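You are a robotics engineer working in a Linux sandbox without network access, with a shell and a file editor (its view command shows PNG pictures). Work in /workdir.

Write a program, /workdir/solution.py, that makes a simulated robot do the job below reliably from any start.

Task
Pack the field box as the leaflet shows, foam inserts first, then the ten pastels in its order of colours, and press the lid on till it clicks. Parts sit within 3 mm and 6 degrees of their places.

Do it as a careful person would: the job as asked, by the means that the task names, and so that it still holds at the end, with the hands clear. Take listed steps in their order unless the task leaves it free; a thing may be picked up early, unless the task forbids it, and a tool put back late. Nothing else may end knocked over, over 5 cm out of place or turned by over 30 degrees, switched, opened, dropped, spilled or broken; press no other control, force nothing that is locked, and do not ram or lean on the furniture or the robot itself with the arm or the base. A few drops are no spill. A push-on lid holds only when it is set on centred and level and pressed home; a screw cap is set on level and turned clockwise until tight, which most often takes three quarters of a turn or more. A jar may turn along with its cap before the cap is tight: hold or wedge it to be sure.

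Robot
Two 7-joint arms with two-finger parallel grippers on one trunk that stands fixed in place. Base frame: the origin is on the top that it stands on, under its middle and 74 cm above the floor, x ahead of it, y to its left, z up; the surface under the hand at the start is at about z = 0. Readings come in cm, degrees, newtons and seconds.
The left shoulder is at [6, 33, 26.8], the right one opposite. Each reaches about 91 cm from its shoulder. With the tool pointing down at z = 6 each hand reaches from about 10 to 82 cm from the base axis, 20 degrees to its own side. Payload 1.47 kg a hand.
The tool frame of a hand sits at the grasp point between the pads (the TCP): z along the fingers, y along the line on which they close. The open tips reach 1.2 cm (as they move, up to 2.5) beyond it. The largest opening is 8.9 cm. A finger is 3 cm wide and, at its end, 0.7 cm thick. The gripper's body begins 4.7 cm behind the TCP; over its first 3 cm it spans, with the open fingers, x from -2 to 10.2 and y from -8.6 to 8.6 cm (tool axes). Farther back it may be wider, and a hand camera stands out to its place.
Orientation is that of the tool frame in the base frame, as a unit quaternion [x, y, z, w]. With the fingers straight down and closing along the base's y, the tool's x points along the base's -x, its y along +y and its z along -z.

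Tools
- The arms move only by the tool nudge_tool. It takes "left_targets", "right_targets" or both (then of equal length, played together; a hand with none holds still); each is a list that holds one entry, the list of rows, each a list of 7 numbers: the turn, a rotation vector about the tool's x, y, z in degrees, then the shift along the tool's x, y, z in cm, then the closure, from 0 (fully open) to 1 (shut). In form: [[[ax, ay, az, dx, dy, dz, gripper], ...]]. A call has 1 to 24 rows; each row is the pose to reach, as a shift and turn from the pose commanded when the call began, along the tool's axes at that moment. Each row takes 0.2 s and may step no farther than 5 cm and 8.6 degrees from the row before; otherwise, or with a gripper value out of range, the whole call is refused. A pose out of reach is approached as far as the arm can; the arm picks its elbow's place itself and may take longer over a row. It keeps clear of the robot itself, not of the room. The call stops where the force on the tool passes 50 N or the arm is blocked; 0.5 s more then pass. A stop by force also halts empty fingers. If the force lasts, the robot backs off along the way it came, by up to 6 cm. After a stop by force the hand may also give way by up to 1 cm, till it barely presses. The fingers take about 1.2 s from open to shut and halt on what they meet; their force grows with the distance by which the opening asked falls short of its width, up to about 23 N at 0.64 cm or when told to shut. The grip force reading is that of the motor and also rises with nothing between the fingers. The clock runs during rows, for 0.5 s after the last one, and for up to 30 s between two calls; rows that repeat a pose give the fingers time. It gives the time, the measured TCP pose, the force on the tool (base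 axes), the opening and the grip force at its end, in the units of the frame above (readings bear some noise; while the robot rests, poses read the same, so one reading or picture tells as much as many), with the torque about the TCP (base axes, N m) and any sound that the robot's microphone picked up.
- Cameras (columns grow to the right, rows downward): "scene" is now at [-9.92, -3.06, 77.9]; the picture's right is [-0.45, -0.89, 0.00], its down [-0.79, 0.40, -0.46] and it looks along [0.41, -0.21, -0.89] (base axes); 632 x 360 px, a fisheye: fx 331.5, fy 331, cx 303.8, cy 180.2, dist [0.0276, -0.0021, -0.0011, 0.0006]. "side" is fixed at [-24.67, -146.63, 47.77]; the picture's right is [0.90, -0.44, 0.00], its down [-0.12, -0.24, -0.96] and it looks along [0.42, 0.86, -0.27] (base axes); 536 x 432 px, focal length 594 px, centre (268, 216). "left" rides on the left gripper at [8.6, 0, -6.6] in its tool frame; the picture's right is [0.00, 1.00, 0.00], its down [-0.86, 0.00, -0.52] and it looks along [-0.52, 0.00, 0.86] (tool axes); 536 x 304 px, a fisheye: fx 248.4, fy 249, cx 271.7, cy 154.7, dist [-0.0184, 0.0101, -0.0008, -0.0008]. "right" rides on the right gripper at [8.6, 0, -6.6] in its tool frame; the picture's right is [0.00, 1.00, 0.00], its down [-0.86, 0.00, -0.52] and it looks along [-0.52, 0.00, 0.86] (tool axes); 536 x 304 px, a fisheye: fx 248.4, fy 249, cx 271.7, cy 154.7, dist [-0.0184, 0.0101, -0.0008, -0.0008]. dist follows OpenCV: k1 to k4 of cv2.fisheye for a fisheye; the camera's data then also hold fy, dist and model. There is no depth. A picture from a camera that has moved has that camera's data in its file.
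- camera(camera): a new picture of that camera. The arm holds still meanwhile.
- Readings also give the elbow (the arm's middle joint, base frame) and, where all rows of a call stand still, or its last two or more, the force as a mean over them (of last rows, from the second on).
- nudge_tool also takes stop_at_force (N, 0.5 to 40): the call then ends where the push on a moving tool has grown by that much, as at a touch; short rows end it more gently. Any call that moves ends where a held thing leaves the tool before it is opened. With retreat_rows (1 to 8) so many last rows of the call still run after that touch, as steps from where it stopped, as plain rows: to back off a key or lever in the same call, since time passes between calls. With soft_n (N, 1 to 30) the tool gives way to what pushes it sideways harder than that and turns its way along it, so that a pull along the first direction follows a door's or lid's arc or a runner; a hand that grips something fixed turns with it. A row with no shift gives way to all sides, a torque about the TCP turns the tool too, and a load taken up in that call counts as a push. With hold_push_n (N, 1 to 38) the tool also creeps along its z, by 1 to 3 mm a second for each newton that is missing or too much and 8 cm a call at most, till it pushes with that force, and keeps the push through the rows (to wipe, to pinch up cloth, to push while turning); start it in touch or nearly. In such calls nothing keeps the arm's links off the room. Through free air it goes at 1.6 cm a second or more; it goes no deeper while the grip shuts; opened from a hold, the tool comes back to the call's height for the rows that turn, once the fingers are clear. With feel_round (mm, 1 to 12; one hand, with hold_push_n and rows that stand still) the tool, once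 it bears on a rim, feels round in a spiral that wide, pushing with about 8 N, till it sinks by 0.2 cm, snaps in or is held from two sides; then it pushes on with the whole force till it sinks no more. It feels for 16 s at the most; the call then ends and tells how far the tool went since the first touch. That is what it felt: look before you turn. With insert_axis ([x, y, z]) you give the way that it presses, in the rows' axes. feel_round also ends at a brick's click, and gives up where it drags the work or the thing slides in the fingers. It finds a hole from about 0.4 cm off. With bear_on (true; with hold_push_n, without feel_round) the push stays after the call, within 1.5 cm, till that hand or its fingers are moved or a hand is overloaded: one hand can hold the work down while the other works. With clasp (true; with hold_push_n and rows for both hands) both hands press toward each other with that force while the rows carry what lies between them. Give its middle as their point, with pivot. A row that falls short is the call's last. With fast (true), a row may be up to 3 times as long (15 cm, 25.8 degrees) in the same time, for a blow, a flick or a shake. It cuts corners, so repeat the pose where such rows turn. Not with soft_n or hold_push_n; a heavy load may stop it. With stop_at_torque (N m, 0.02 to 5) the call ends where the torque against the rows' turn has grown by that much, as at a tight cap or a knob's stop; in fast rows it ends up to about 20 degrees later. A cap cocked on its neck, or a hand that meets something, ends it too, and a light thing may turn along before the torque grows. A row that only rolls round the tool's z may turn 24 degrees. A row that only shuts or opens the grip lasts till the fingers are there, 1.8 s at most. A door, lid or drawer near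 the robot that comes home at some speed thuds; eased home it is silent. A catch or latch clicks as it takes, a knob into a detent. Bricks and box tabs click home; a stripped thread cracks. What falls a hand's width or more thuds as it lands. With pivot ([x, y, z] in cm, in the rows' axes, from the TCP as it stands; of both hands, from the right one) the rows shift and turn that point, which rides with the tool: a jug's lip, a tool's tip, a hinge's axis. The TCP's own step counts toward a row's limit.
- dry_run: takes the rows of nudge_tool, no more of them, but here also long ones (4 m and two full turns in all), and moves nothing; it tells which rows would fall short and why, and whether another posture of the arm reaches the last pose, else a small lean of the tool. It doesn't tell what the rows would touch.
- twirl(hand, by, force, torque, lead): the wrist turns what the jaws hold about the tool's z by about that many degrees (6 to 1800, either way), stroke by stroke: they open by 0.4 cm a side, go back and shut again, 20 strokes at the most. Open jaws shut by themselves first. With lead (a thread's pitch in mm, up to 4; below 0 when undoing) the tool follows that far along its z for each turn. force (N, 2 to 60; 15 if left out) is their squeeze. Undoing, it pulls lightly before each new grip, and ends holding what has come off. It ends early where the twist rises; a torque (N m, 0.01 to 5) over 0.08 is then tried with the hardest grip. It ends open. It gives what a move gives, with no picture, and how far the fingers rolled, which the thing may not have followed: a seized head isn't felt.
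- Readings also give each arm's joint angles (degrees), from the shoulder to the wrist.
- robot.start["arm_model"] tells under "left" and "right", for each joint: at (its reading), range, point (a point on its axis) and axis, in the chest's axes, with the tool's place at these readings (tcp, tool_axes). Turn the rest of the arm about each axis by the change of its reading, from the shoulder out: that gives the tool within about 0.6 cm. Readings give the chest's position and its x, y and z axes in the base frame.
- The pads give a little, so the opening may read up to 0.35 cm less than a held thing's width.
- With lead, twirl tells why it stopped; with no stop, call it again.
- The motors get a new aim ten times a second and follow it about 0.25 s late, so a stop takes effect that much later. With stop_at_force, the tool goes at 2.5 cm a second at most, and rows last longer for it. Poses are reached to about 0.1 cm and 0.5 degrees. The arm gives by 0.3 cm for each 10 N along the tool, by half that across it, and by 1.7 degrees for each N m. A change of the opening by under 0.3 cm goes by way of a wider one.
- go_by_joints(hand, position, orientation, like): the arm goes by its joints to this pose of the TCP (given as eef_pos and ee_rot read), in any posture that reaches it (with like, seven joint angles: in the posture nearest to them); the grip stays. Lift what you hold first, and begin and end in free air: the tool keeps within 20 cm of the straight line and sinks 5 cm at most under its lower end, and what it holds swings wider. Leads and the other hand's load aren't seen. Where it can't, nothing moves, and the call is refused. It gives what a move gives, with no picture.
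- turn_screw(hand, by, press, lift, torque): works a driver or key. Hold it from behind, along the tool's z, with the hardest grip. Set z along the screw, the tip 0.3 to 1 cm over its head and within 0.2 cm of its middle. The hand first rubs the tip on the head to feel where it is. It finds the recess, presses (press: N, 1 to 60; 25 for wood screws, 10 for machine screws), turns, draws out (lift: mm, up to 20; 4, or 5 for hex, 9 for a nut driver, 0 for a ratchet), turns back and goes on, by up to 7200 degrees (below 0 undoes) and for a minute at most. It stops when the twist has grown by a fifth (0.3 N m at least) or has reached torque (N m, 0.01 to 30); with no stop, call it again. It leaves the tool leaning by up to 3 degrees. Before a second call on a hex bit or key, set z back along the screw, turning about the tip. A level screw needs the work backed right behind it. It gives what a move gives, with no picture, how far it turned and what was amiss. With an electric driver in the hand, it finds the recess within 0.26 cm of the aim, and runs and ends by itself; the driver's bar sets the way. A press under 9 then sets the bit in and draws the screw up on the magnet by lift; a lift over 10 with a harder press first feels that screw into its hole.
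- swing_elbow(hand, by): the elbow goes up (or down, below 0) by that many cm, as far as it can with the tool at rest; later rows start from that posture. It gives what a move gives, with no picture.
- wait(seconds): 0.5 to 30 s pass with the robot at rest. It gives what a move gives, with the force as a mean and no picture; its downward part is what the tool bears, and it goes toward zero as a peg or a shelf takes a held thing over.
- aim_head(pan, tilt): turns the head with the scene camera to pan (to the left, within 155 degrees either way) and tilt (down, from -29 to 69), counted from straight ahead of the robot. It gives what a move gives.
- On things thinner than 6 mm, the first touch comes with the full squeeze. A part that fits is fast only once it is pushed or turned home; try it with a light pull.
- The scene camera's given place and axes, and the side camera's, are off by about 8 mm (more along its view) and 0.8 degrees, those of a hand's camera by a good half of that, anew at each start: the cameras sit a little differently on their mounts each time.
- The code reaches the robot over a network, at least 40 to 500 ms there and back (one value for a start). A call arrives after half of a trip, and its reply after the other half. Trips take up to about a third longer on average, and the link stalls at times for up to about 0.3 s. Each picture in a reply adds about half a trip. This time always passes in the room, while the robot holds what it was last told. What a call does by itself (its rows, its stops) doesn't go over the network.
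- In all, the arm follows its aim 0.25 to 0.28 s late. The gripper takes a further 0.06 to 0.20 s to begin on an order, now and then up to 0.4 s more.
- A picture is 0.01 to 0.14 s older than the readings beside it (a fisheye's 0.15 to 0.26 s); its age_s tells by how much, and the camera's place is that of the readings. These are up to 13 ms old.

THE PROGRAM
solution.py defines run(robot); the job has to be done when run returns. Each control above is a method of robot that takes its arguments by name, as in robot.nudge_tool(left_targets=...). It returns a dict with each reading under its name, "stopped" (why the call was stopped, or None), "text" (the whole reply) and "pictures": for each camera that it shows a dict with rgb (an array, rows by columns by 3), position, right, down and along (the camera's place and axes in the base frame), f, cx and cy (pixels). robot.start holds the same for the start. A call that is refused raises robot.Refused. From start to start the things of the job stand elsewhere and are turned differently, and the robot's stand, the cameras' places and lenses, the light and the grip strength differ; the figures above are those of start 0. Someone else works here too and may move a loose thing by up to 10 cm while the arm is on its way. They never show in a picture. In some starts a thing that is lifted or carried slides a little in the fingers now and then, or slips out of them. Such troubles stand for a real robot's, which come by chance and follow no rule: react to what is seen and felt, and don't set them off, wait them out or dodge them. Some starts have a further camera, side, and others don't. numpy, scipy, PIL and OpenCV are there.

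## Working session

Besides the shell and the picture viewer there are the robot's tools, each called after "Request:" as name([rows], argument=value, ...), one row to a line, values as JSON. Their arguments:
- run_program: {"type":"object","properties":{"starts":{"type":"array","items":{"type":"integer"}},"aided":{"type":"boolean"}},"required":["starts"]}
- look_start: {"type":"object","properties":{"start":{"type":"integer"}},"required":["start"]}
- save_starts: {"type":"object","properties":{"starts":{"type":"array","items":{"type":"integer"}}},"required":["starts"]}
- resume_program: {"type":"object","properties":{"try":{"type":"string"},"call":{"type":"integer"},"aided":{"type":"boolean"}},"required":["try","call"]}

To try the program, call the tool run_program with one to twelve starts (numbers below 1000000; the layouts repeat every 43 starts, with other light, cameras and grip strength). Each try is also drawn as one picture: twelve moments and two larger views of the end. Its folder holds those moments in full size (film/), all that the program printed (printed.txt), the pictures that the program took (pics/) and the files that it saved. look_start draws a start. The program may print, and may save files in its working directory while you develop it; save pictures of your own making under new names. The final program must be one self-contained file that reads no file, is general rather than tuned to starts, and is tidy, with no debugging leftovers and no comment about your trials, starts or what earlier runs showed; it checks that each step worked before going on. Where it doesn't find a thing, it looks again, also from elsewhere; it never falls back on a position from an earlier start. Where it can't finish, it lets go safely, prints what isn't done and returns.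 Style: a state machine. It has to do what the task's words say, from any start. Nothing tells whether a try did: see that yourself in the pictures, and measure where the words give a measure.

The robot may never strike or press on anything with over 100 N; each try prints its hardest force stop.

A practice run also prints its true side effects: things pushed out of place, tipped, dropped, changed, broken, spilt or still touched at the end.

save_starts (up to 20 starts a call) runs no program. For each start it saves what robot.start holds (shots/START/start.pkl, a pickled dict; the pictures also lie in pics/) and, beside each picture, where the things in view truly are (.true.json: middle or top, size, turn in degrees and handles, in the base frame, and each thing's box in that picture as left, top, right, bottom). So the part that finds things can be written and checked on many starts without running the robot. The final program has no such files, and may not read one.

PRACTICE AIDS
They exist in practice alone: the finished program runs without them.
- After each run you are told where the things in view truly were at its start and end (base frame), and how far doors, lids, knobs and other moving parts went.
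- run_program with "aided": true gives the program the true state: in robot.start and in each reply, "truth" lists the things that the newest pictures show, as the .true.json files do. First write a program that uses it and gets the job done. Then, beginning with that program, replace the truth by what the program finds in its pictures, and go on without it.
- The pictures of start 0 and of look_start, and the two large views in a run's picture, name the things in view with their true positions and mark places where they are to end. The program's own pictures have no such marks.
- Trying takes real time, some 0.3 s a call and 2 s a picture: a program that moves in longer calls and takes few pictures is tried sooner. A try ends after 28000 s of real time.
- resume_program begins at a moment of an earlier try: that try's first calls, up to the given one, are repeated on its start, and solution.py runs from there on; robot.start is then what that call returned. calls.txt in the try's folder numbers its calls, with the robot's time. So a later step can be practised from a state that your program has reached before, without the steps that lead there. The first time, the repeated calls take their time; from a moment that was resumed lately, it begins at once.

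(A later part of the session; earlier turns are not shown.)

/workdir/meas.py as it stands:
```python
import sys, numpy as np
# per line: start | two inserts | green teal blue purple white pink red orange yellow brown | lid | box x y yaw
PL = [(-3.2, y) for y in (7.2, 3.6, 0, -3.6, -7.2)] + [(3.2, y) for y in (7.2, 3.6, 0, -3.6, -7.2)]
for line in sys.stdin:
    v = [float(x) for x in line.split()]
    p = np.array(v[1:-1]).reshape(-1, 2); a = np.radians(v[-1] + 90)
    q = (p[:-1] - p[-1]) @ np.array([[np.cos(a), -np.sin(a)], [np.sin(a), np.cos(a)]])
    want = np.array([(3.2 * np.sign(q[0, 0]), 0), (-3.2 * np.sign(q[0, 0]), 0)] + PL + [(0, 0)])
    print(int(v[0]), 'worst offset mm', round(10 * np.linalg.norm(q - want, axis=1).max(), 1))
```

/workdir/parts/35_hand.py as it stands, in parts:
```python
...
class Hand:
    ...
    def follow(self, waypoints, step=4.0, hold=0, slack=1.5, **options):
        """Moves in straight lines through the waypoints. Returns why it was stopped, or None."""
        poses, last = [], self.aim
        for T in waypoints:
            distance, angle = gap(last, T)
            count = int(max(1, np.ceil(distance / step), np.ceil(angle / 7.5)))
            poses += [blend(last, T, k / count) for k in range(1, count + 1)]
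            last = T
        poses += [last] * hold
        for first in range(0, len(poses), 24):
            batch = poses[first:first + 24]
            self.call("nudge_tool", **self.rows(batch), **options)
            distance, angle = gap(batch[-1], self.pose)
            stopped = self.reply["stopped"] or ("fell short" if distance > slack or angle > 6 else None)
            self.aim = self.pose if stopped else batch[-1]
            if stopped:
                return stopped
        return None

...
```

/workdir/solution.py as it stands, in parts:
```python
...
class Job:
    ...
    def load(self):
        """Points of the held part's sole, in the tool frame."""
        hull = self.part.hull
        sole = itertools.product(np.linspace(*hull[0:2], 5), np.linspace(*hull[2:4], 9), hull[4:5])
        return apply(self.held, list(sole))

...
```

Request:
run_program(starts=[124,126,128,131,156,139,143,168,145,166,140,129])

```text
start 124: the program ran to its end; ended at 845 s after 458 calls; force stops 0; side effects: none; picture: runs/020_start124/film.png
truly, at the start (base frame, cm): foam insert middle [24.2, 8.2, 1.8], turned 52.0 degrees; foam insert middle [27.8, -15.0, 1.8], turned -90.0 degrees; green block pastel middle [41.9, -59.5, 0.9], turned -107.0 degrees; teal block pastel middle [50.4, -50.2, 1.9], turned 36.0 degrees; blue block pastel middle [51.0, -39.6, 1.9], turned 135.0 degrees; purple block pastel middle [19.9, -42.0, 1.4], turned -84.0 degrees; white block pastel middle [28.5, -58.9, 0.9], turned 160.0 degrees; pink block pastel middle [20.5, -36.2, 1.5], turned -44.0 degrees; red block pastel middle [29.5, -33.1, 1.9], turned -66.0 degrees; orange block pastel middle [40.5, -40.0, 1.9], turned 60.0 degrees; yellow block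 pastel middle [18.9, -14.0, 0.9], turned 2.0 degrees; brown block pastel middle [19.8, -21.7, 0.9], turned -172.0 degrees; acrylic lid middle [43.3, 10.5, 4.5], turned -90.0 degrees; field box middle [42.8, -15.0, 2.1], turned -90.0 degrees; packing work board middle [37.3, -15.0, 0.9], turned -90.0 degrees; leaflet middle [63.8, -15.0, 13.3], turned -90.0 degrees
truly, at the end (base frame, cm): foam insert middle [46.3, -15.1, 2.4], turned 91.0 degrees; foam insert middle [39.9, -15.2, 2.4], turned 91.0 degrees; green block pastel middle [39.8, -8.0, 3.3], turned -89.0 degrees; teal block pastel middle [39.8, -11.7, 3.3], turned -89.0 degrees; blue block pastel middle [39.8, -15.2, 3.3], turned -89.0 degrees; purple block pastel middle [40.0, -18.8, 3.3], turned -90.0 degrees; white block pastel middle [39.9, -22.4, 3.3], turned 91.0 degrees; pink block pastel middle [46.2, -7.9, 3.3], turned -89.0 degrees; red block pastel middle [46.2, -11.5, 3.3], turned -89.0 degrees; orange block pastel middle [46.4, -15.1, 3.3], turned 91.0 degrees; yellow block pastel middle [46.4, -18.7, 3.3], turned -89.0 degrees; brown block pastel middle [46.4, -22.2, 3.3], turned 175.0 degrees; acrylic lid middle [43.0, -15.1, 4.9], turned 91.0 degrees; field box middle [43.0, -15.1, 2.1], turned -89.0 degrees; packing work board middle [37.3, -15.0, 0.9], turned -90.0 degrees; leaflet middle [63.8, -15.0, 13.3], turned -90.0 degrees
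The box is packed and its lid has clicked home.

start 126: the program ran to its end; ended at 667 s after 406 calls; force stops 0; side effects: none; picture: runs/020_start126/film.png
truly, at the start (base frame, cm): foam insert middle [30.3, 16.1, 1.8], turned -97.0 degrees; foam insert middle [21.4, -11.3, 1.6], turned 77.0 degrees; green block pastel middle [39.9, -31.6, 1.9], turned -58.0 degrees; teal block pastel middle [33.1, -55.3, 1.4], turned -37.0 degrees; blue block pastel middle [50.9, -47.9, 1.9], turned -89.0 degrees; purple block pastel middle [33.4, -48.2, 1.9], turned 1.0 degrees; white block pastel middle [46.8, -36.7, 1.9], turned 84.0 degrees; pink block pastel middle [25.9, -45.2, 1.9], turned 85.0 degrees; red block pastel middle [49.8, -55.4, 1.4], turned -31.0 degrees; orange block pastel middle [30.0, -39.4, 1.9], turned 81.0 degrees; yellow block pastel middle [25.1, -31.4, 1.9], turned 137.0 degrees; brown block pastel middle [24.6, -50.0, 1.9], turned 125.0 degrees; acrylic lid middle [44.3, 18.9, 4.2], turned 89.0 degrees; field box middle [42.8, -15.0, 2.1], turned -90.0 degrees; packing work board middle [37.3, -15.0, 0.9], turned -90.0 degrees; leaflet middle [63.7, -13.3, 13.3], turned -90.0 degrees
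truly, at the end (base frame, cm): foam insert middle [46.1, -14.9, 2.4], turned -89.0 degrees; foam insert middle [39.8, -14.9, 2.4], turned -90.0 degrees; green block pastel middle [39.8, -7.6, 3.3], turned 90.0 degrees; teal block pastel middle [39.8, -11.3, 3.3], turned -90.0 degrees; blue block pastel middle [39.8, -14.9, 3.3], turned -89.0 degrees; purple block pastel middle [39.8, -18.4, 3.3], turned 90.0 degrees; white block pastel middle [39.8, -22.1, 3.3], turned 90.0 degrees; pink block pastel middle [46.0, -7.6, 3.3], turned 90.0 degrees; red block pastel middle [46.1, -11.3, 3.3], turned -89.0 degrees; orange block pastel middle [46.1, -14.8, 3.3], turned 91.0 degrees; yellow block pastel middle [46.2, -18.5, 3.3], turned -89.0 degrees; brown block pastel middle [46.2, -22.1, 3.3], turned -89.0 degrees; acrylic lid middle [42.9, -14.9, 4.9], turned -90.0 degrees; field box middle [42.9, -14.9, 2.1], turned -90.0 degrees; packing work board middle [37.3, -15.0, 0.9], turned -90.0 degrees; leaflet middle [63.7, -13.3, 13.3], turned -90.0 degrees
The box is packed and its lid has clicked home.

start 128: the program ran to its end; ended at 842 s after 469 calls; force stops 0; side effects: none; picture: runs/020_start128/film.png
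truly, at the start (base frame, cm): foam insert middle [25.0, 6.6, 1.8], turned -165.0 degrees; foam insert middle [23.6, -14.4, 1.8], turned -126.0 degrees; green block pastel middle [31.3, -36.0, 1.9], turned -176.0 degrees; teal block pastel middle [27.2, -44.4, 1.9], turned -111.0 degrees; blue block pastel middle [45.0, -67.4, 0.9], turned 78.0 degrees; purple block pastel middle [50.9, -50.4, 1.9], turned -61.0 degrees; white block pastel middle [28.0, -56.6, 1.9], turned -155.0 degrees; pink block pastel middle [37.9, -60.1, 1.9], turned -147.0 degrees; red block pastel middle [27.3, -67.8, 0.9], turned 70.0 degrees; orange block pastel middle [19.2, -43.9, 0.9], turned 36.0 degrees; yellow block pastel middle [25.0, -39.1, 1.9], turned 142.0 degrees; brown block pastel middle [50.1, -39.8, 1.9], turned 55.0 degrees; acrylic lid middle [43.3, 0.5, 4.5], turned -90.0 degrees; leaflet middle [63.8, -25.0, 13.3], turned -90.0 degrees; field box middle [42.8, -25.0, 2.1], turned -90.0 degrees; packing work board middle [37.3, -25.0, 0.9], turned -90.0 degrees
truly, at the end (base frame, cm): foam insert middle [39.8, -24.9, 2.4], turned -90.0 degrees; foam insert middle [46.1, -24.9, 2.4], turned 91.0 degrees; green block pastel middle [39.8, -17.7, 3.3], turned 91.0 degrees; teal block pastel middle [39.7, -21.3, 3.3], turned -90.0 degrees; blue block pastel middle [39.8, -24.9, 3.3], turned -90.0 degrees; purple block pastel middle [39.8, -28.6, 3.3], turned 91.0 degrees; white block pastel middle [39.8, -32.2, 3.3], turned -90.0 degrees; pink block pastel middle [46.0, -17.7, 3.3], turned -89.0 degrees; red block pastel middle [46.1, -21.3, 3.3], turned -88.0 degrees; orange block pastel middle [46.1, -24.9, 3.3], turned -89.0 degrees; yellow block pastel middle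 [46.1, -28.4, 3.3], turned -89.0 degrees; brown block pastel middle [46.2, -32.1, 3.3], turned 91.0 degrees; acrylic lid middle [42.9, -24.9, 4.9], turned 90.0 degrees; field box middle [42.9, -24.9, 2.1], turned -90.0 degrees; packing work board middle [37.3, -25.0, 0.9], turned -90.0 degrees; leaflet middle [63.8, -25.0, 13.3], turned -90.0 degrees
The box is packed and its lid has clicked home.

start 131: the program ran to its end; ended at 865 s after 499 calls; force stops 0; side effects: none; picture: runs/020_start131/film.png
truly, at the start (base frame, cm): foam insert middle [25.5, 5.1, 1.8], turned 90.0 degrees; foam insert middle [18.2, -27.2, 1.4], turned -105.0 degrees; green block pastel middle [26.0, -43.9, 1.9], turned 34.0 degrees; teal block pastel middle [50.9, -35.8, 1.9], turned -32.0 degrees; blue block pastel middle [32.1, -20.9, 1.9], turned -178.0 degrees; purple block pastel middle [40.0, -46.0, 1.9], turned -163.0 degrees; white block pastel middle [34.5, -50.6, 1.9], turned -156.0 degrees; pink block pastel middle [21.4, -50.0, 1.7], turned 70.0 degrees; red block pastel middle [39.8, -32.6, 1.9], turned -123.0 degrees; orange block pastel middle [51.9, -55.5, 0.9], turned 52.0 degrees; yellow block pastel middle [27.6, -51.0, 1.9], turned -22.0 degrees; brown block pastel middle [31.0, -57.7, 0.9], turned -114.0 degrees; acrylic lid middle [40.6, 19.7, 4.1], turned 75.0 degrees; field box middle [42.8, -15.0, 2.1], turned -90.0 degrees; leaflet middle [63.8, -15.0, 13.3], turned -90.0 degrees; packing work board middle [37.3, -15.0, 0.9], turned -90.0 degrees
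truly, at the end (base frame, cm): foam insert middle [46.2, -15.0, 2.4], turned 90.0 degrees; foam insert middle [39.7, -15.0, 2.4], turned -90.0 degrees; green block pastel middle [39.7, -7.8, 3.3], turned 91.0 degrees; teal block pastel middle [39.6, -11.4, 3.3], turned -90.0 degrees; blue block pastel middle [39.7, -14.9, 3.3], turned 90.0 degrees; purple block pastel middle [39.7, -18.5, 3.3], turned 90.0 degrees; white block pastel middle [39.7, -22.1, 3.3], turned 90.0 degrees; pink block pastel middle [46.1, -7.8, 3.3], turned -89.0 degrees; red block pastel middle [46.2, -11.3, 3.3], turned 90.0 degrees; orange block pastel middle [46.2, -15.0, 3.3], turned 90.0 degrees; yellow block pastel middle [46.2, -18.5, 3.3], turned -90.0 degrees; brown block pastel middle [46.2, -22.1, 3.3], turned -90.0 degrees; acrylic lid middle [42.9, -14.9, 4.9], turned 90.0 degrees; field box middle [42.9, -14.9, 2.1], turned -90.0 degrees; packing work board middle [37.3, -15.0, 0.9], turned -90.0 degrees; leaflet middle [63.8, -15.0, 13.3], turned -90.0 degrees
The box is packed and its lid has clicked home.

start 156: the program ran to its end; ended at 814 s after 421 calls; force stops 0; side effects: none; picture: runs/020_start156/film.png
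truly, at the start (base frame, cm): foam insert middle [20.2, -16.4, 1.8], turned -179.0 degrees; foam insert middle [37.9, -38.4, 1.6], turned -99.0 degrees; green block pastel middle [78.8, -35.7, 1.9], turned 131.0 degrees; teal block pastel middle [73.0, -62.2, 0.9], turned 145.0 degrees; blue block pastel middle [52.5, -45.0, 1.9], turned -66.0 degrees; purple block pastel middle [59.1, -57.5, 1.6], turned -71.0 degrees; white block pastel middle [56.4, -40.2, 1.9], turned 98.0 degrees; pink block pastel middle [57.7, -51.3, 1.9], turned 111.0 degrees; red block pastel middle [66.8, -54.3, 1.9], turned 163.0 degrees; orange block pastel middle [70.6, -34.7, 1.9], turned -105.0 degrees; yellow block pastel middle [64.6, -41.0, 1.9], turned -128.0 degrees; brown block pastel middle [72.5, -50.3, 1.9], turned -70.0 degrees; acrylic lid middle [37.3, -4.4, 4.5], turned -45.0 degrees; leaflet middle [69.8, -7.9, 13.3], turned -45.0 degrees; field box middle [55.0, -22.8, 2.1], turned -45.0 degrees; packing work board middle [51.1, -26.7, 0.9], turned -45.0 degrees
truly, at the end (base frame, cm): foam insert middle [57.4, -20.3, 2.4], turned -45.0 degrees; foam insert middle [53.0, -25.0, 2.4], turned -45.0 degrees; green block pastel middle [47.9, -19.9, 3.3], turned -45.0 degrees; teal block pastel middle [50.5, -22.4, 3.3], turned 135.0 degrees; blue block pastel middle [53.0, -24.9, 3.3], turned 135.0 degrees; purple block pastel middle [55.7, -27.5, 3.3], turned 135.0 degrees; white block pastel middle [58.2, -30.1, 3.3], turned 135.0 degrees; pink block pastel middle [52.3, -15.4, 3.3], turned -45.0 degrees; red block pastel middle [54.8, -17.8, 3.3], turned -45.0 degrees; orange block pastel middle [57.4, -20.3, 3.3], turned -45.0 degrees; yellow block pastel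 middle [59.9, -22.9, 3.3], turned 136.0 degrees; brown block pastel middle [62.6, -25.4, 3.3], turned 136.0 degrees; acrylic lid middle [55.2, -22.7, 4.9], turned -45.0 degrees; field box middle [55.2, -22.7, 2.1], turned -45.0 degrees; packing work board middle [51.1, -26.7, 0.9], turned -45.0 degrees; leaflet middle [69.8, -7.9, 13.3], turned -45.0 degrees
The box is packed and its lid has clicked home.

start 139: the program ran to its end; ended at 909 s after 479 calls; force stops 0; side effects: none; picture: runs/020_start139/film.png
truly, at the start (base frame, cm): foam insert middle [15.8, -0.5, 1.6], turned -76.0 degrees; foam insert middle [24.0, -26.3, 1.8], turned 96.0 degrees; green block pastel middle [37.7, -48.6, 1.9], turned 159.0 degrees; teal block pastel middle [21.1, -68.6, 0.9], turned 168.0 degrees; blue block pastel middle [14.6, -21.4, 0.9], turned -56.0 degrees; purple block pastel middle [19.2, -45.6, 1.9], turned 120.0 degrees; white block pastel middle [32.5, -55.7, 1.9], turned 28.0 degrees; pink block pastel middle [14.1, -39.1, 0.9], turned 159.0 degrees; red block pastel middle [39.3, -59.4, 1.9], turned 135.0 degrees; orange block pastel middle [38.6, -68.2, 0.9], turned 134.0 degrees; yellow block pastel middle [44.1, -45.7, 1.9], turned -150.0 degrees; brown block pastel middle [31.1, -65.0, 0.9], turned 102.0 degrees; acrylic lid middle [33.5, 6.3, 4.1], turned -178.0 degrees; leaflet middle [59.3, -23.5, 13.3], turned -88.0 degrees; field box middle [37.8, -25.0, 2.1], turned -90.0 degrees; packing work board middle [32.3, -25.0, 0.9], turned -90.0 degrees
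truly, at the end (base frame, cm): foam insert middle [34.8, -25.0, 2.4], turned -90.0 degrees; foam insert middle [41.2, -25.0, 2.4], turned 90.0 degrees; green block pastel middle [34.8, -17.8, 3.3], turned -90.0 degrees; teal block pastel middle [34.8, -21.4, 3.3], turned 90.0 degrees; blue block pastel middle [34.9, -25.0, 3.3], turned -90.0 degrees; purple block pastel middle [34.9, -28.5, 3.3], turned -90.0 degrees; white block pastel middle [34.9, -32.2, 3.3], turned 91.0 degrees; pink block pastel middle [41.2, -17.9, 3.3], turned 90.0 degrees; red block pastel middle [41.3, -21.4, 3.3], turned -89.0 degrees; orange block pastel middle [41.3, -25.0, 3.3], turned -89.0 degrees; yellow block pastel middle [41.3, -28.7, 3.3], turned 90.0 degrees; brown block pastel middle [41.4, -32.3, 3.3], turned -2.0 degrees; acrylic lid middle [38.0, -25.0, 4.9], turned 90.0 degrees; field box middle [38.0, -25.0, 2.1], turned -90.0 degrees; packing work board middle [32.3, -25.0, 0.9], turned -90.0 degrees; leaflet middle [59.3, -23.5, 13.3], turned -88.0 degrees
The box is packed and its lid has clicked home.

start 143: the program ran to its end; ended at 704 s after 424 calls; force stops 0; side effects: none; picture: runs/020_start143/film.png
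truly, at the start (base frame, cm): foam insert middle [24.1, -15.1, 1.8], turned -39.0 degrees; foam insert middle [37.9, -39.5, 1.5], turned 54.0 degrees; green block pastel middle [61.3, -38.7, 1.9], turned 166.0 degrees; teal block pastel middle [43.6, -46.5, 0.9], turned -148.0 degrees; blue block pastel middle [74.5, -34.2, 1.9], turned -163.0 degrees; purple block pastel middle [62.9, -48.9, 1.9], turned -118.0 degrees; white block pastel middle [77.9, -55.5, 0.9], turned 140.0 degrees; pink block pastel middle [90.4, -48.2, 0.9], turned 48.0 degrees; red block pastel middle [85.7, -36.0, 0.9], turned 57.0 degrees; orange block pastel middle [33.5, -32.9, 1.5], turned 124.0 degrees; yellow block pastel middle [70.2, -65.4, 0.9], turned -70.0 degrees; brown block pastel middle [55.0, -47.4, 1.9], turned -125.0 degrees; acrylic lid middle [37.3, -4.4, 4.5], turned -45.0 degrees; field box middle [55.0, -22.8, 2.1], turned -45.0 degrees; leaflet middle [72.2, -9.2, 13.3], turned -45.0 degrees; packing work board middle [51.1, -26.7, 0.9], turned -45.0 degrees
truly, at the end (base frame, cm): foam insert middle [57.4, -20.4, 2.4], turned -45.0 degrees; foam insert middle [52.9, -25.0, 2.4], turned 135.0 degrees; green block pastel middle [47.8, -19.9, 3.3], turned 135.0 degrees; teal block pastel middle [50.3, -22.4, 3.3], turned 135.0 degrees; blue block pastel middle [52.9, -25.0, 3.3], turned 134.0 degrees; purple block pastel middle [55.4, -27.5, 3.3], turned -46.0 degrees; white block pastel middle [58.0, -30.1, 3.3], turned 135.0 degrees; pink block pastel middle [52.3, -15.3, 3.3], turned 135.0 degrees; red block pastel middle [54.9, -17.8, 3.3], turned -128.0 degrees; orange block pastel middle [57.4, -20.4, 3.3], turned 135.0 degrees; yellow block pastel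 middle [59.9, -22.9, 3.3], turned -128.0 degrees; brown block pastel middle [62.4, -25.5, 3.3], turned -45.0 degrees; acrylic lid middle [55.1, -22.8, 4.9], turned 135.0 degrees; field box middle [55.1, -22.8, 2.1], turned -45.0 degrees; packing work board middle [51.1, -26.7, 0.9], turned -45.0 degrees; leaflet middle [72.2, -9.2, 13.3], turned -45.0 degrees
The box is packed and its lid has clicked home.

start 168: the program ran to its end; ended at 843 s after 477 calls; force stops 0; side effects: none; picture: runs/020_start168/film.png
truly, at the start (base frame, cm): foam insert middle [21.0, -22.7, 1.4], turned 116.0 degrees; foam insert middle [41.0, -40.3, 1.6], turned 77.0 degrees; green block pastel middle [82.1, -56.4, 0.9], turned -179.0 degrees; teal block pastel middle [67.8, -62.3, 1.9], turned -71.0 degrees; blue block pastel middle [62.0, -37.3, 1.9], turned -2.0 degrees; purple block pastel middle [66.4, -41.5, 1.9], turned -94.0 degrees; white block pastel middle [68.9, -52.3, 1.9], turned 91.0 degrees; pink block pastel middle [78.8, -49.4, 1.9], turned 89.0 degrees; red block pastel middle [55.4, -50.9, 1.9], turned 24.0 degrees; orange block pastel middle [72.3, -30.2, 1.9], turned 141.0 degrees; yellow block pastel middle [55.4, -43.8, 1.9], turned 138.0 degrees; brown block pastel middle [73.3, -55.6, 1.9], turned 149.0 degrees; acrylic lid middle [37.3, -4.4, 4.5], turned -45.0 degrees; field box middle [55.0, -22.8, 2.1], turned -45.0 degrees; leaflet middle [69.8, -7.9, 13.3], turned -45.0 degrees; packing work board middle [51.1, -26.7, 0.9], turned -45.0 degrees
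truly, at the end (base frame, cm): foam insert middle [52.8, -24.9, 2.4], turned 136.0 degrees; foam insert middle [57.4, -20.5, 2.4], turned -44.0 degrees; green block pastel middle [47.6, -19.9, 3.3], turned -44.0 degrees; teal block pastel middle [50.3, -22.4, 3.3], turned 136.0 degrees; blue block pastel middle [52.8, -24.9, 3.3], turned 136.0 degrees; purple block pastel middle [55.4, -27.4, 3.3], turned -44.0 degrees; white block pastel middle [57.9, -30.0, 3.3], turned 136.0 degrees; pink block pastel middle [52.2, -15.5, 3.3], turned 136.0 degrees; red block pastel middle [54.8, -17.9, 3.3], turned 136.0 degrees; orange block pastel middle [57.4, -20.5, 3.3], turned -44.0 degrees; yellow block pastel middle [60.0, -23.0, 3.3], turned -44.0 degrees; brown block pastel middle [62.6, -25.5, 3.3], turned -45.0 degrees; acrylic lid middle [55.1, -22.7, 4.9], turned -45.0 degrees; field box middle [55.1, -22.7, 2.1], turned -45.0 degrees; packing work board middle [51.1, -26.7, 0.9], turned -45.0 degrees; leaflet middle [69.8, -7.9, 13.3], turned -45.0 degrees
The box is packed and its lid has clicked home.

start 145: the program ran to its end; ended at 839 s after 489 calls; force stops 0; side effects: none; picture: runs/020_start145/film.png
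truly, at the start (base frame, cm): foam insert middle [17.9, 11.7, 1.8], turned 15.0 degrees; foam insert middle [13.1, -15.4, 1.5], turned 169.0 degrees; green block pastel middle [33.8, -52.4, 0.9], turned -7.0 degrees; teal block pastel middle [27.7, -25.5, 1.9], turned -72.0 degrees; blue block pastel middle [16.3, -22.3, 1.6], turned -94.0 degrees; purple block pastel middle [48.2, -44.5, 1.6], turned 149.0 degrees; white block pastel middle [42.7, -36.1, 1.9], turned 45.0 degrees; pink block pastel middle [22.8, -52.9, 0.9], turned 35.0 degrees; red block pastel middle [42.7, -47.5, 1.9], turned 11.0 degrees; orange block pastel middle [33.6, -41.4, 1.9], turned 18.0 degrees; yellow block pastel middle [34.7, -25.0, 1.9], turned 65.0 degrees; brown block pastel middle [15.3, -8.3, 1.5], turned -78.0 degrees; acrylic lid middle [38.3, 15.5, 4.5], turned -90.0 degrees; leaflet middle [59.5, -15.7, 13.3], turned -90.0 degrees; field box middle [37.8, -10.0, 2.1], turned -90.0 degrees; packing work board middle [32.3, -10.0, 0.9], turned -90.0 degrees
truly, at the end (base frame, cm): foam insert middle [41.0, -10.0, 2.4], turned -90.0 degrees; foam insert middle [34.6, -10.0, 2.4], turned 90.0 degrees; green block pastel middle [34.6, -2.8, 3.3], turned 90.0 degrees; teal block pastel middle [34.7, -6.3, 3.3], turned -90.0 degrees; blue block pastel middle [34.6, -9.9, 3.3], turned -90.0 degrees; purple block pastel middle [34.6, -13.6, 3.3], turned -90.0 degrees; white block pastel middle [34.6, -17.1, 3.3], turned 91.0 degrees; pink block pastel middle [41.0, -2.8, 3.3], turned 91.0 degrees; red block pastel middle [41.1, -6.4, 3.3], turned 90.0 degrees; orange block pastel middle [41.0, -10.0, 3.3], turned 91.0 degrees; yellow block pastel middle [41.0, -13.7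, 3.3], turned -89.0 degrees; brown block pastel middle [41.0, -17.3, 3.3], turned -90.0 degrees; acrylic lid middle [37.8, -10.0, 4.9], turned -90.0 degrees; field box middle [37.8, -10.0, 2.1], turned -90.0 degrees; packing work board middle [32.3, -10.0, 0.9], turned -90.0 degrees; leaflet middle [59.5, -15.7, 13.3], turned -90.0 degrees
The box is packed and its lid has clicked home.

start 166: the program ran to its end; ended at 696 s after 434 calls; force stops 0; side effects: none; picture: runs/020_start166/film.png
truly, at the start (base frame, cm): foam insert middle [18.9, 1.5, 1.5], turned -116.0 degrees; foam insert middle [27.8, -20.0, 1.8], turned -90.0 degrees; green block pastel middle [24.0, -54.8, 1.9], turned -69.0 degrees; teal block pastel middle [43.8, -62.5, 0.9], turned 80.0 degrees; blue block pastel middle [20.2, -22.6, 0.9], turned 66.0 degrees; purple block pastel middle [42.0, -56.3, 1.9], turned 72.0 degrees; white block pastel middle [32.2, -45.9, 1.9], turned -146.0 degrees; pink block pastel middle [31.6, -63.1, 0.9], turned -21.0 degrees; red block pastel middle [18.7, -35.2, 0.9], turned -105.0 degrees; orange block pastel middle [19.0, -31.4, 0.9], turned -88.0 degrees; yellow block pastel middle [49.7, -43.6, 1.9], turned -144.0 degrees; brown block pastel middle [26.0, -48.4, 1.9], turned -40.0 degrees; acrylic lid middle [41.3, 12.9, 4.1], turned 100.0 degrees; field box middle [42.8, -20.0, 2.1], turned -90.0 degrees; leaflet middle [63.9, -22.0, 13.3], turned -89.0 degrees; packing work board middle [37.3, -20.0, 0.9], turned -90.0 degrees
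truly, at the end (base frame, cm): foam insert middle [39.7, -20.0, 2.4], turned -90.0 degrees; foam insert middle [46.2, -20.0, 2.4], turned -90.0 degrees; green block pastel middle [39.7, -12.8, 3.3], turned 90.0 degrees; teal block pastel middle [39.8, -16.4, 3.3], turned 90.0 degrees; blue block pastel middle [39.7, -20.0, 3.3], turned -176.0 degrees; purple block pastel middle [39.7, -23.6, 3.3], turned 90.0 degrees; white block pastel middle [39.7, -27.2, 3.3], turned -90.0 degrees; pink block pastel middle [46.1, -12.8, 3.3], turned 90.0 degrees; red block pastel middle [46.3, -16.4, 3.3], turned -90.0 degrees; orange block pastel middle [46.3, -20.0, 3.3], turned -90.0 degrees; yellow block pastel middle [46.3, -23.6, 3.3], turned -90.0 degrees; brown block pastel middle [46.2, -27.3, 3.3], turned -90.0 degrees; acrylic lid middle [42.9, -19.9, 4.9], turned -90.0 degrees; field box middle [42.9, -19.9, 2.1], turned -90.0 degrees; packing work board middle [37.3, -20.0, 0.9], turned -90.0 degrees; leaflet middle [63.9, -22.0, 13.3], turned -89.0 degrees
The box is packed and its lid has clicked home.

start 140: the program ran to its end; ended at 780 s after 442 calls; force stops 0; side effects: none; picture: runs/020_start140/film.png
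truly, at the start (base frame, cm): foam insert middle [16.0, 8.6, 1.6], turned 64.0 degrees; foam insert middle [16.1, -15.4, 1.5], turned -89.0 degrees; green block pastel middle [29.0, -62.8, 0.9], turned 98.0 degrees; teal block pastel middle [35.6, -37.2, 1.9], turned 133.0 degrees; blue block pastel middle [43.0, -59.4, 1.5], turned 3.0 degrees; purple block pastel middle [32.8, -57.8, 1.9], turned -25.0 degrees; white block pastel middle [47.0, -45.2, 1.9], turned -146.0 degrees; pink block pastel middle [44.3, -53.0, 1.9], turned -106.0 degrees; red block pastel middle [36.6, -47.3, 1.9], turned 30.0 degrees; orange block pastel middle [23.0, -34.5, 1.9], turned 171.0 degrees; yellow block pastel middle [16.5, -40.4, 1.6], turned 144.0 degrees; brown block pastel middle [37.9, -60.5, 1.4], turned 154.0 degrees; acrylic lid middle [32.3, 8.0, 4.1], turned 86.0 degrees; field box middle [37.8, -20.0, 2.1], turned -90.0 degrees; leaflet middle [58.8, -20.0, 13.3], turned -90.0 degrees; packing work board middle [32.3, -20.0, 0.9], turned -90.0 degrees
truly, at the end (base frame, cm): foam insert middle [34.6, -20.1, 2.4], turned 90.0 degrees; foam insert middle [41.1, -20.1, 2.4], turned 90.0 degrees; green block pastel middle [34.6, -12.9, 3.3], turned -89.0 degrees; teal block pastel middle [34.6, -16.4, 3.3], turned -90.0 degrees; blue block pastel middle [34.6, -20.0, 3.3], turned -90.0 degrees; purple block pastel middle [34.6, -23.7, 3.3], turned -90.0 degrees; white block pastel middle [34.7, -27.3, 3.3], turned 91.0 degrees; pink block pastel middle [41.1, -12.9, 3.3], turned -90.0 degrees; red block pastel middle [41.1, -16.5, 3.3], turned -89.0 degrees; orange block pastel middle [41.1, -20.1, 3.3], turned -89.0 degrees; yellow block pastel middle [41.1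, -23.7, 3.3], turned -89.0 degrees; brown block pastel middle [41.1, -27.4, 3.3], turned 90.0 degrees; acrylic lid middle [37.8, -20.0, 4.9], turned -90.0 degrees; field box middle [37.8, -20.0, 2.1], turned -90.0 degrees; packing work board middle [32.3, -20.0, 0.9], turned -90.0 degrees; leaflet middle [58.8, -20.0, 13.3], turned -90.0 degrees
The box is packed and its lid has clicked home.

start 129: the program ran to its end; ended at 729 s after 428 calls; force stops 0; side effects: none; picture: runs/020_start129/film.png
truly, at the start (base frame, cm): foam insert middle [23.3, -3.6, 1.8], turned -101.0 degrees; foam insert middle [27.8, -30.0, 1.8], turned -90.0 degrees; green block pastel middle [19.4, -51.4, 0.9], turned -177.0 degrees; teal block pastel middle [31.9, -70.5, 0.9], turned -144.0 degrees; blue block pastel middle [48.6, -51.1, 1.9], turned -108.0 degrees; purple block pastel middle [21.8, -64.4, 1.7], turned -86.0 degrees; white block pastel middle [49.1, -65.6, 1.9], turned 37.0 degrees; pink block pastel middle [28.7, -43.6, 1.9], turned 152.0 degrees; red block pastel middle [44.9, -72.5, 0.9], turned 100.0 degrees; orange block pastel middle [38.2, -59.1, 1.9], turned 5.0 degrees; yellow block pastel middle [49.1, -45.9, 1.9], turned -175.0 degrees; brown block pastel middle [18.8, -35.1, 0.9], turned -143.0 degrees; acrylic lid middle [41.6, 3.4, 4.1], turned -101.0 degrees; field box middle [42.8, -30.0, 2.1], turned -90.0 degrees; packing work board middle [37.3, -30.0, 0.9], turned -90.0 degrees; leaflet middle [63.9, -32.8, 13.3], turned -90.0 degrees
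truly, at the end (base frame, cm): foam insert middle [46.2, -30.0, 2.4], turned -90.0 degrees; foam insert middle [39.9, -30.0, 2.4], turned -90.0 degrees; green block pastel middle [39.8, -22.8, 3.3], turned -90.0 degrees; teal block pastel middle [39.9, -26.4, 3.3], turned -90.0 degrees; blue block pastel middle [40.0, -30.0, 3.3], turned -90.0 degrees; purple block pastel middle [40.0, -33.7, 3.3], turned 90.0 degrees; white block pastel middle [40.0, -37.2, 3.3], turned 90.0 degrees; pink block pastel middle [46.3, -22.7, 3.3], turned -90.0 degrees; red block pastel middle [46.2, -26.3, 3.3], turned 90.0 degrees; orange block pastel middle [46.2, -30.0, 3.3], turned 90.0 degrees; yellow block pastel middle [46.3, -33.6, 3.3], turned -90.0 degrees; brown block pastel middle [46.3, -37.2, 3.3], turned -90.0 degrees; acrylic lid middle [43.0, -29.9, 4.9], turned 90.0 degrees; field box middle [43.0, -29.9, 2.1], turned -90.0 degrees; packing work board middle [37.3, -30.0, 0.9], turned -90.0 degrees; leaflet middle [63.9, -32.8, 13.3], turned -90.0 degrees
The box is packed and its lid has clicked home.
```

```bash
cd /workdir; md5sum solution.py final_v1.py runs/020_start129/solution.py
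python3 meas.py <<'EOF'
124 46.3 -15.1 39.9 -15.2 39.8 -8 39.8 -11.7 39.8 -15.2 40 -18.8 39.9 -22.4 46.2 -7.9 46.2 -11.5 46.4 -15.1 46.4 -18.7 46.4 -22.2 43 -15.1 43 -15.1 -89
126 46.1 -14.9 39.8 -14.9 39.8 -7.6 39.8 -11.3 39.8 -14.9 39.8 -18.4 39.8 -22.1 46 -7.6 46.1 -11.3 46.1 -14.8 46.2 -18.5 46.2 -22.1 42.9 -14.9 42.9 -14.9 -90
128 39.8 -24.9 46.1 -24.9 39.8 -17.7 39.7 -21.3 39.8 -24.9 39.8 -28.6 39.8 -32.2 46 -17.7 46.1 -21.3 46.1 -24.9 46.1 -28.4 46.2 -32.1 42.9 -24.9 42.9 -24.9 -90
131 46.2 -15 39.7 -15 39.7 -7.8 39.6 -11.4 39.7 -14.9 39.7 -18.5 39.7 -22.1 46.1 -7.8 46.2 -11.3 46.2 -15 46.2 -18.5 46.2 -22.1 42.9 -14.9 42.9 -14.9 -90
156 57.4 -20.3 53 -25 47.9 -19.9 50.5 -22.4 53 -24.9 55.7 -27.5 58.2 -30.1 52.3 -15.4 54.8 -17.8 57.4 -20.3 59.9 -22.9 62.6 -25.4 55.2 -22.7 55.2 -22.7 -45
139 34.8 -25 41.2 -25 34.8 -17.8 34.8 -21.4 34.9 -25 34.9 -28.5 34.9 -32.2 41.2 -17.9 41.3 -21.4 41.3 -25 41.3 -28.7 41.4 -32.3 38 -25 38 -25 -90
143 57.4 -20.4 52.9 -25 47.8 -19.9 50.3 -22.4 52.9 -25 55.4 -27.5 58 -30.1 52.3 -15.3 54.9 -17.8 57.4 -20.4 59.9 -22.9 62.4 -25.5 55.1 -22.8 55.1 -22.8 -45
168 52.8 -24.9 57.4 -20.5 47.6 -19.9 50.3 -22.4 52.8 -24.9 55.4 -27.4 57.9 -30 52.2 -15.5 54.8 -17.9 57.4 -20.5 60 -23 62.6 -25.5 55.1 -22.7 55.1 -22.7 -45
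145 41 -10 34.6 -10 34.6 -2.8 34.7 -6.3 34.6 -9.9 34.6 -13.6 34.6 -17.1 41 -2.8 41.1 -6.4 41 -10 41 -13.7 41 -17.3 37.8 -10 37.8 -10 -90
166 39.7 -20 46.2 -20 39.7 -12.8 39.8 -16.4 39.7 -20 39.7 -23.6 39.7 -27.2 46.1 -12.8 46.3 -16.4 46.3 -20 46.3 -23.6 46.2 -27.3 42.9 -19.9 42.9 -19.9 -90
140 34.6 -20.1 41.1 -20.1 34.6 -12.9 34.6 -16.4 34.6 -20 34.6 -23.7 34.7 -27.3 41.1 -12.9 41.1 -16.5 41.1 -20.1 41.1 -23.7 41.1 -27.4 37.8 -20 37.8 -20 -90
129 46.2 -30 39.9 -30 39.8 -22.8 39.9 -26.4 40 -30 40 -33.7 40 -37.2 46.3 -22.7 46.2 -26.3 46.2 -30 46.3 -33.6 46.3 -37.2 43 -29.9 43 -29.9 -90
EOF
python3 - <<'EOF'
import json, glob
for s, c in ((124, 'brown'), (139, 'brown'), (143, 'red'), (143, 'yellow'), (166, 'blue')):
    print(s, {(t['name'], t['tilt']) for f in glob.glob(f'/workdir/shots/{s % 43}/pics/*.true.json') for t in (lambda d: d if isinstance(d, list) else d.get('things', d))(json.load(open(f))) if t['name'].startswith(c)})
EOF
for r in runs/020_*; do echo "$r looks $(grep -c camera $r/calls.txt)"; done
```

```text
0e728bfa223ef9541361886a564c9c89  solution.py
0e728bfa223ef9541361886a564c9c89  final_v1.py
0e728bfa223ef9541361886a564c9c89  runs/020_start129/solution.py
124 worst offset mm 2.1
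126 worst offset mm 1.4
128 worst offset mm 1.4
131 worst offset mm 1.4
156 worst offset mm 2.2
139 worst offset mm 2.2
143 worst offset mm 2.1
168 worst offset mm 1.7
145 worst offset mm 1.4
166 worst offset mm 2.2
140 worst offset mm 2.2
129 worst offset mm 2.8
124 {('brown block pastel', 90)}
139 {('brown block pastel', 90)}
143 {('red block pastel', 90)}
143 {('yellow block pastel', 90)}
166 {('blue block pastel', 90)}
runs/020_start124 looks 58
runs/020_start126 looks 49
runs/020_start128 looks 53
runs/020_start129 looks 52
runs/020_start131 looks 59
runs/020_start139 looks 59
runs/020_start140 looks 56
runs/020_start143 looks 53
runs/020_start145 looks 61
runs/020_start156 looks 51
runs/020_start166 looks 54
runs/020_start168 looks 59
```

```bash
cd /workdir; cat > again.py <<'EOF'
import glob, json, cv2, numpy as np
rows = []
for run in sorted(glob.glob('runs/018_*') + glob.glob('runs/020_*')):
    fs = sorted(glob.glob(run + '/pics/*_right.png'))
    for i, f in enumerate(fs):
        j = json.load(open(f[:-3] + 'json'))
        d = j['position'][2] / -j['along'][2]
        if i > 8 and abs(d - 30) < 0.6:
            ims = []
            for k in (i - 2, i - 1, i, i + 1):
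                im = cv2.resize(cv2.imread(fs[k])[20:, 100:436], (190, 160), interpolation=cv2.INTER_AREA)
                cv2.putText(im, f'{run[-3:]}:{k}', (2, 14), 0, 0.5, (0, 255, 255), 1); ims.append(im)
            rows.append(np.hstack(ims + [np.full((160, 10, 3), 255, np.uint8)])); print(run[-3:], i, round(d, 1), end='; ')
if len(rows) % 2: rows.append(np.zeros_like(rows[0]))
cv2.imwrite('v/m.png', np.vstack([np.hstack(rows[i:i + 2]) for i in range(0, len(rows), 2)]))
EOF
python3 again.py
```

```text
109 50 30.1; 115 17 30.1; 117 17 30.0; 121 18 30.0; 124 50 30.0; 139 43 29.9; 140 50 30.0; 145 54 30.0; 168 12 30.1; 168 20 30.0; 
```

View /workdir/v/m.png

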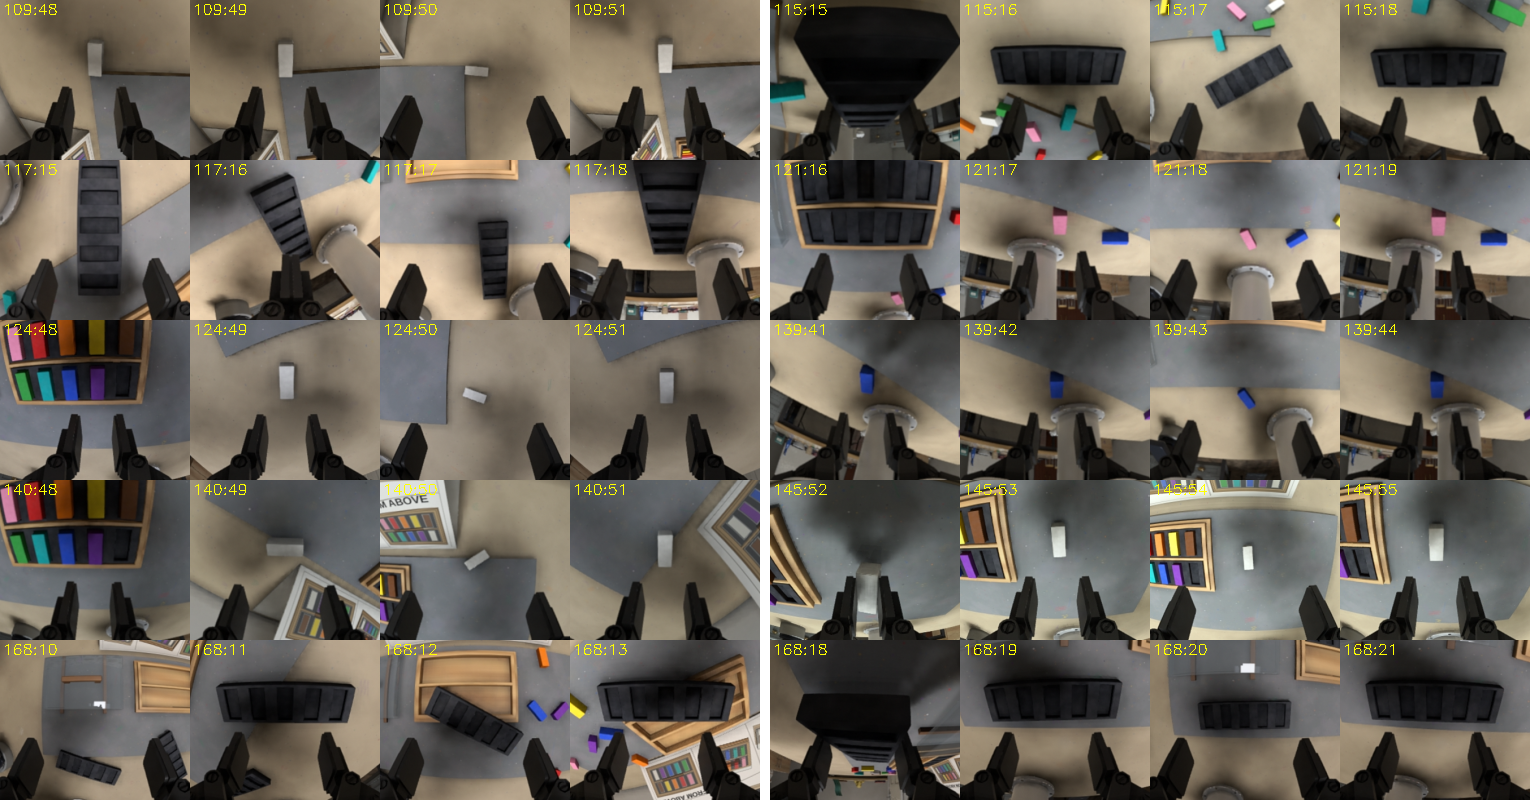

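```bash
cd /workdir; awk '/camera/{c++} c>=11 && c<=12' runs/020_start168/calls.txt | tr '\n' ';' | sed 's/nudge_tool/n/g'; echo; ls runs/020_start168/pics | grep right.png | sed -n '12,14p'
```

```text
39 96.8 s camera;40 100.4 s n;41 103.0 s n;42 104.5 s n;43 106.1 s n;44 108.6 s n;45 109.7 s wait;46 110.7 s n;47 113.0 s n;48 116.0 s n;49 117.1 s wait;50 117.2 s camera;51 124.9 s n;52 128.7 s n;53 128.8 s dry_run;54 129.9 s wait;
049_right.png
063_right.png
069_right.png
```

```bash
cd /workdir; cat > solution.py <<'EOF'
def run(robot):
    print({k: v for k, v in robot.start.items() if k in ("time_s", "stopped", "heard", "right_eef_pos", "right_force", "right_moment", "right_grip_width")})
EOF
```

```text
(no output)
```

Request:
resume_program(try="020_start168", call=44)

```text
start 168: the program ran to its end; ended at 109 s after 0 calls; force stops 0; side effects: field foam1 is still touched; picture: runs/021_start168/film.png
truly, at the start (base frame, cm): foam insert middle [21.0, -22.7, 1.4], turned 116.0 degrees; foam insert middle [41.0, -40.3, 1.6], turned 77.0 degrees; green block pastel middle [82.1, -56.4, 0.9], turned -179.0 degrees; teal block pastel middle [67.8, -62.3, 1.9], turned -71.0 degrees; blue block pastel middle [62.0, -37.3, 1.9], turned -2.0 degrees; purple block pastel middle [66.4, -41.5, 1.9], turned -94.0 degrees; white block pastel middle [68.9, -52.3, 1.9], turned 91.0 degrees; pink block pastel middle [78.8, -49.4, 1.9], turned 89.0 degrees; red block pastel middle [55.4, -50.9, 1.9], turned 24.0 degrees; orange block pastel middle [72.3, -30.2, 1.9], turned 141.0 degrees; yellow block pastel middle [55.4, -43.8, 1.9], turned 138.0 degrees; brown block pastel middle [73.3, -55.6, 1.9], turned 149.0 degrees; acrylic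 lid middle [37.3, -4.4, 4.5], turned -45.0 degrees; field box middle [55.0, -22.8, 2.1], turned -45.0 degrees; leaflet middle [69.8, -7.9, 13.3], turned -45.0 degrees; packing work board middle [51.1, -26.7, 0.9], turned -45.0 degrees
truly, at the end (base frame, cm): foam insert middle [21.0, -22.7, 1.4], turned 116.0 degrees; foam insert middle [57.2, -20.5, 5.0], turned 136.0 degrees; green block pastel middle [82.1, -56.4, 0.9], turned -179.0 degrees; teal block pastel middle [67.8, -62.3, 1.9], turned -71.0 degrees; blue block pastel middle [62.0, -37.3, 1.9], turned -2.0 degrees; purple block pastel middle [66.4, -41.5, 1.9], turned -94.0 degrees; white block pastel middle [68.9, -52.3, 1.9], turned 91.0 degrees; pink block pastel middle [78.8, -49.4, 1.9], turned 89.0 degrees; red block pastel middle [55.4, -50.9, 1.9], turned 24.0 degrees; orange block pastel middle [72.3, -30.2, 1.9], turned 141.0 degrees; yellow block pastel middle [55.4, -43.8, 1.9], turned 138.0 degrees; brown block pastel middle [73.3, -55.6, 1.9], turned 149.0 degrees; acrylic lid middle [37.3, -4.4, 4.5], turned -45.0 degrees; field box middle [55.0, -22.8, 2.1], turned -45.0 degrees; packing work board middle [51.1, -26.7, 0.9], turned -45.0 degrees; leaflet middle [69.8, -7.9, 13.3], turned -45.0 degrees
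{'stopped': None, 'time_s': 108.8, 'right_eef_pos': [57.25, -20.42, 7.88], 'right_force': [0.5, 0.2, -0.1], 'right_moment': [-0.02, 0.0, -0.02], 'right_grip_width': 5.25}
```

```bash
cd /workdir; cp final_v1.py solution.py; md5sum solution.py runs/018_start107/solution.py runs/020_start129/solution.py; python3 -c "import solution; print(callable(solution.run))"; rm -rf __pycache__; grep -n -i -E "truth|debug|pickle|open\(|TODO" solution.py; wc -l solution.py
```

```text
0e728bfa223ef9541361886a564c9c89  solution.py
0e728bfa223ef9541361886a564c9c89  runs/018_start107/solution.py
0e728bfa223ef9541361886a564c9c89  runs/020_start129/solution.py
True
1645 solution.py
```

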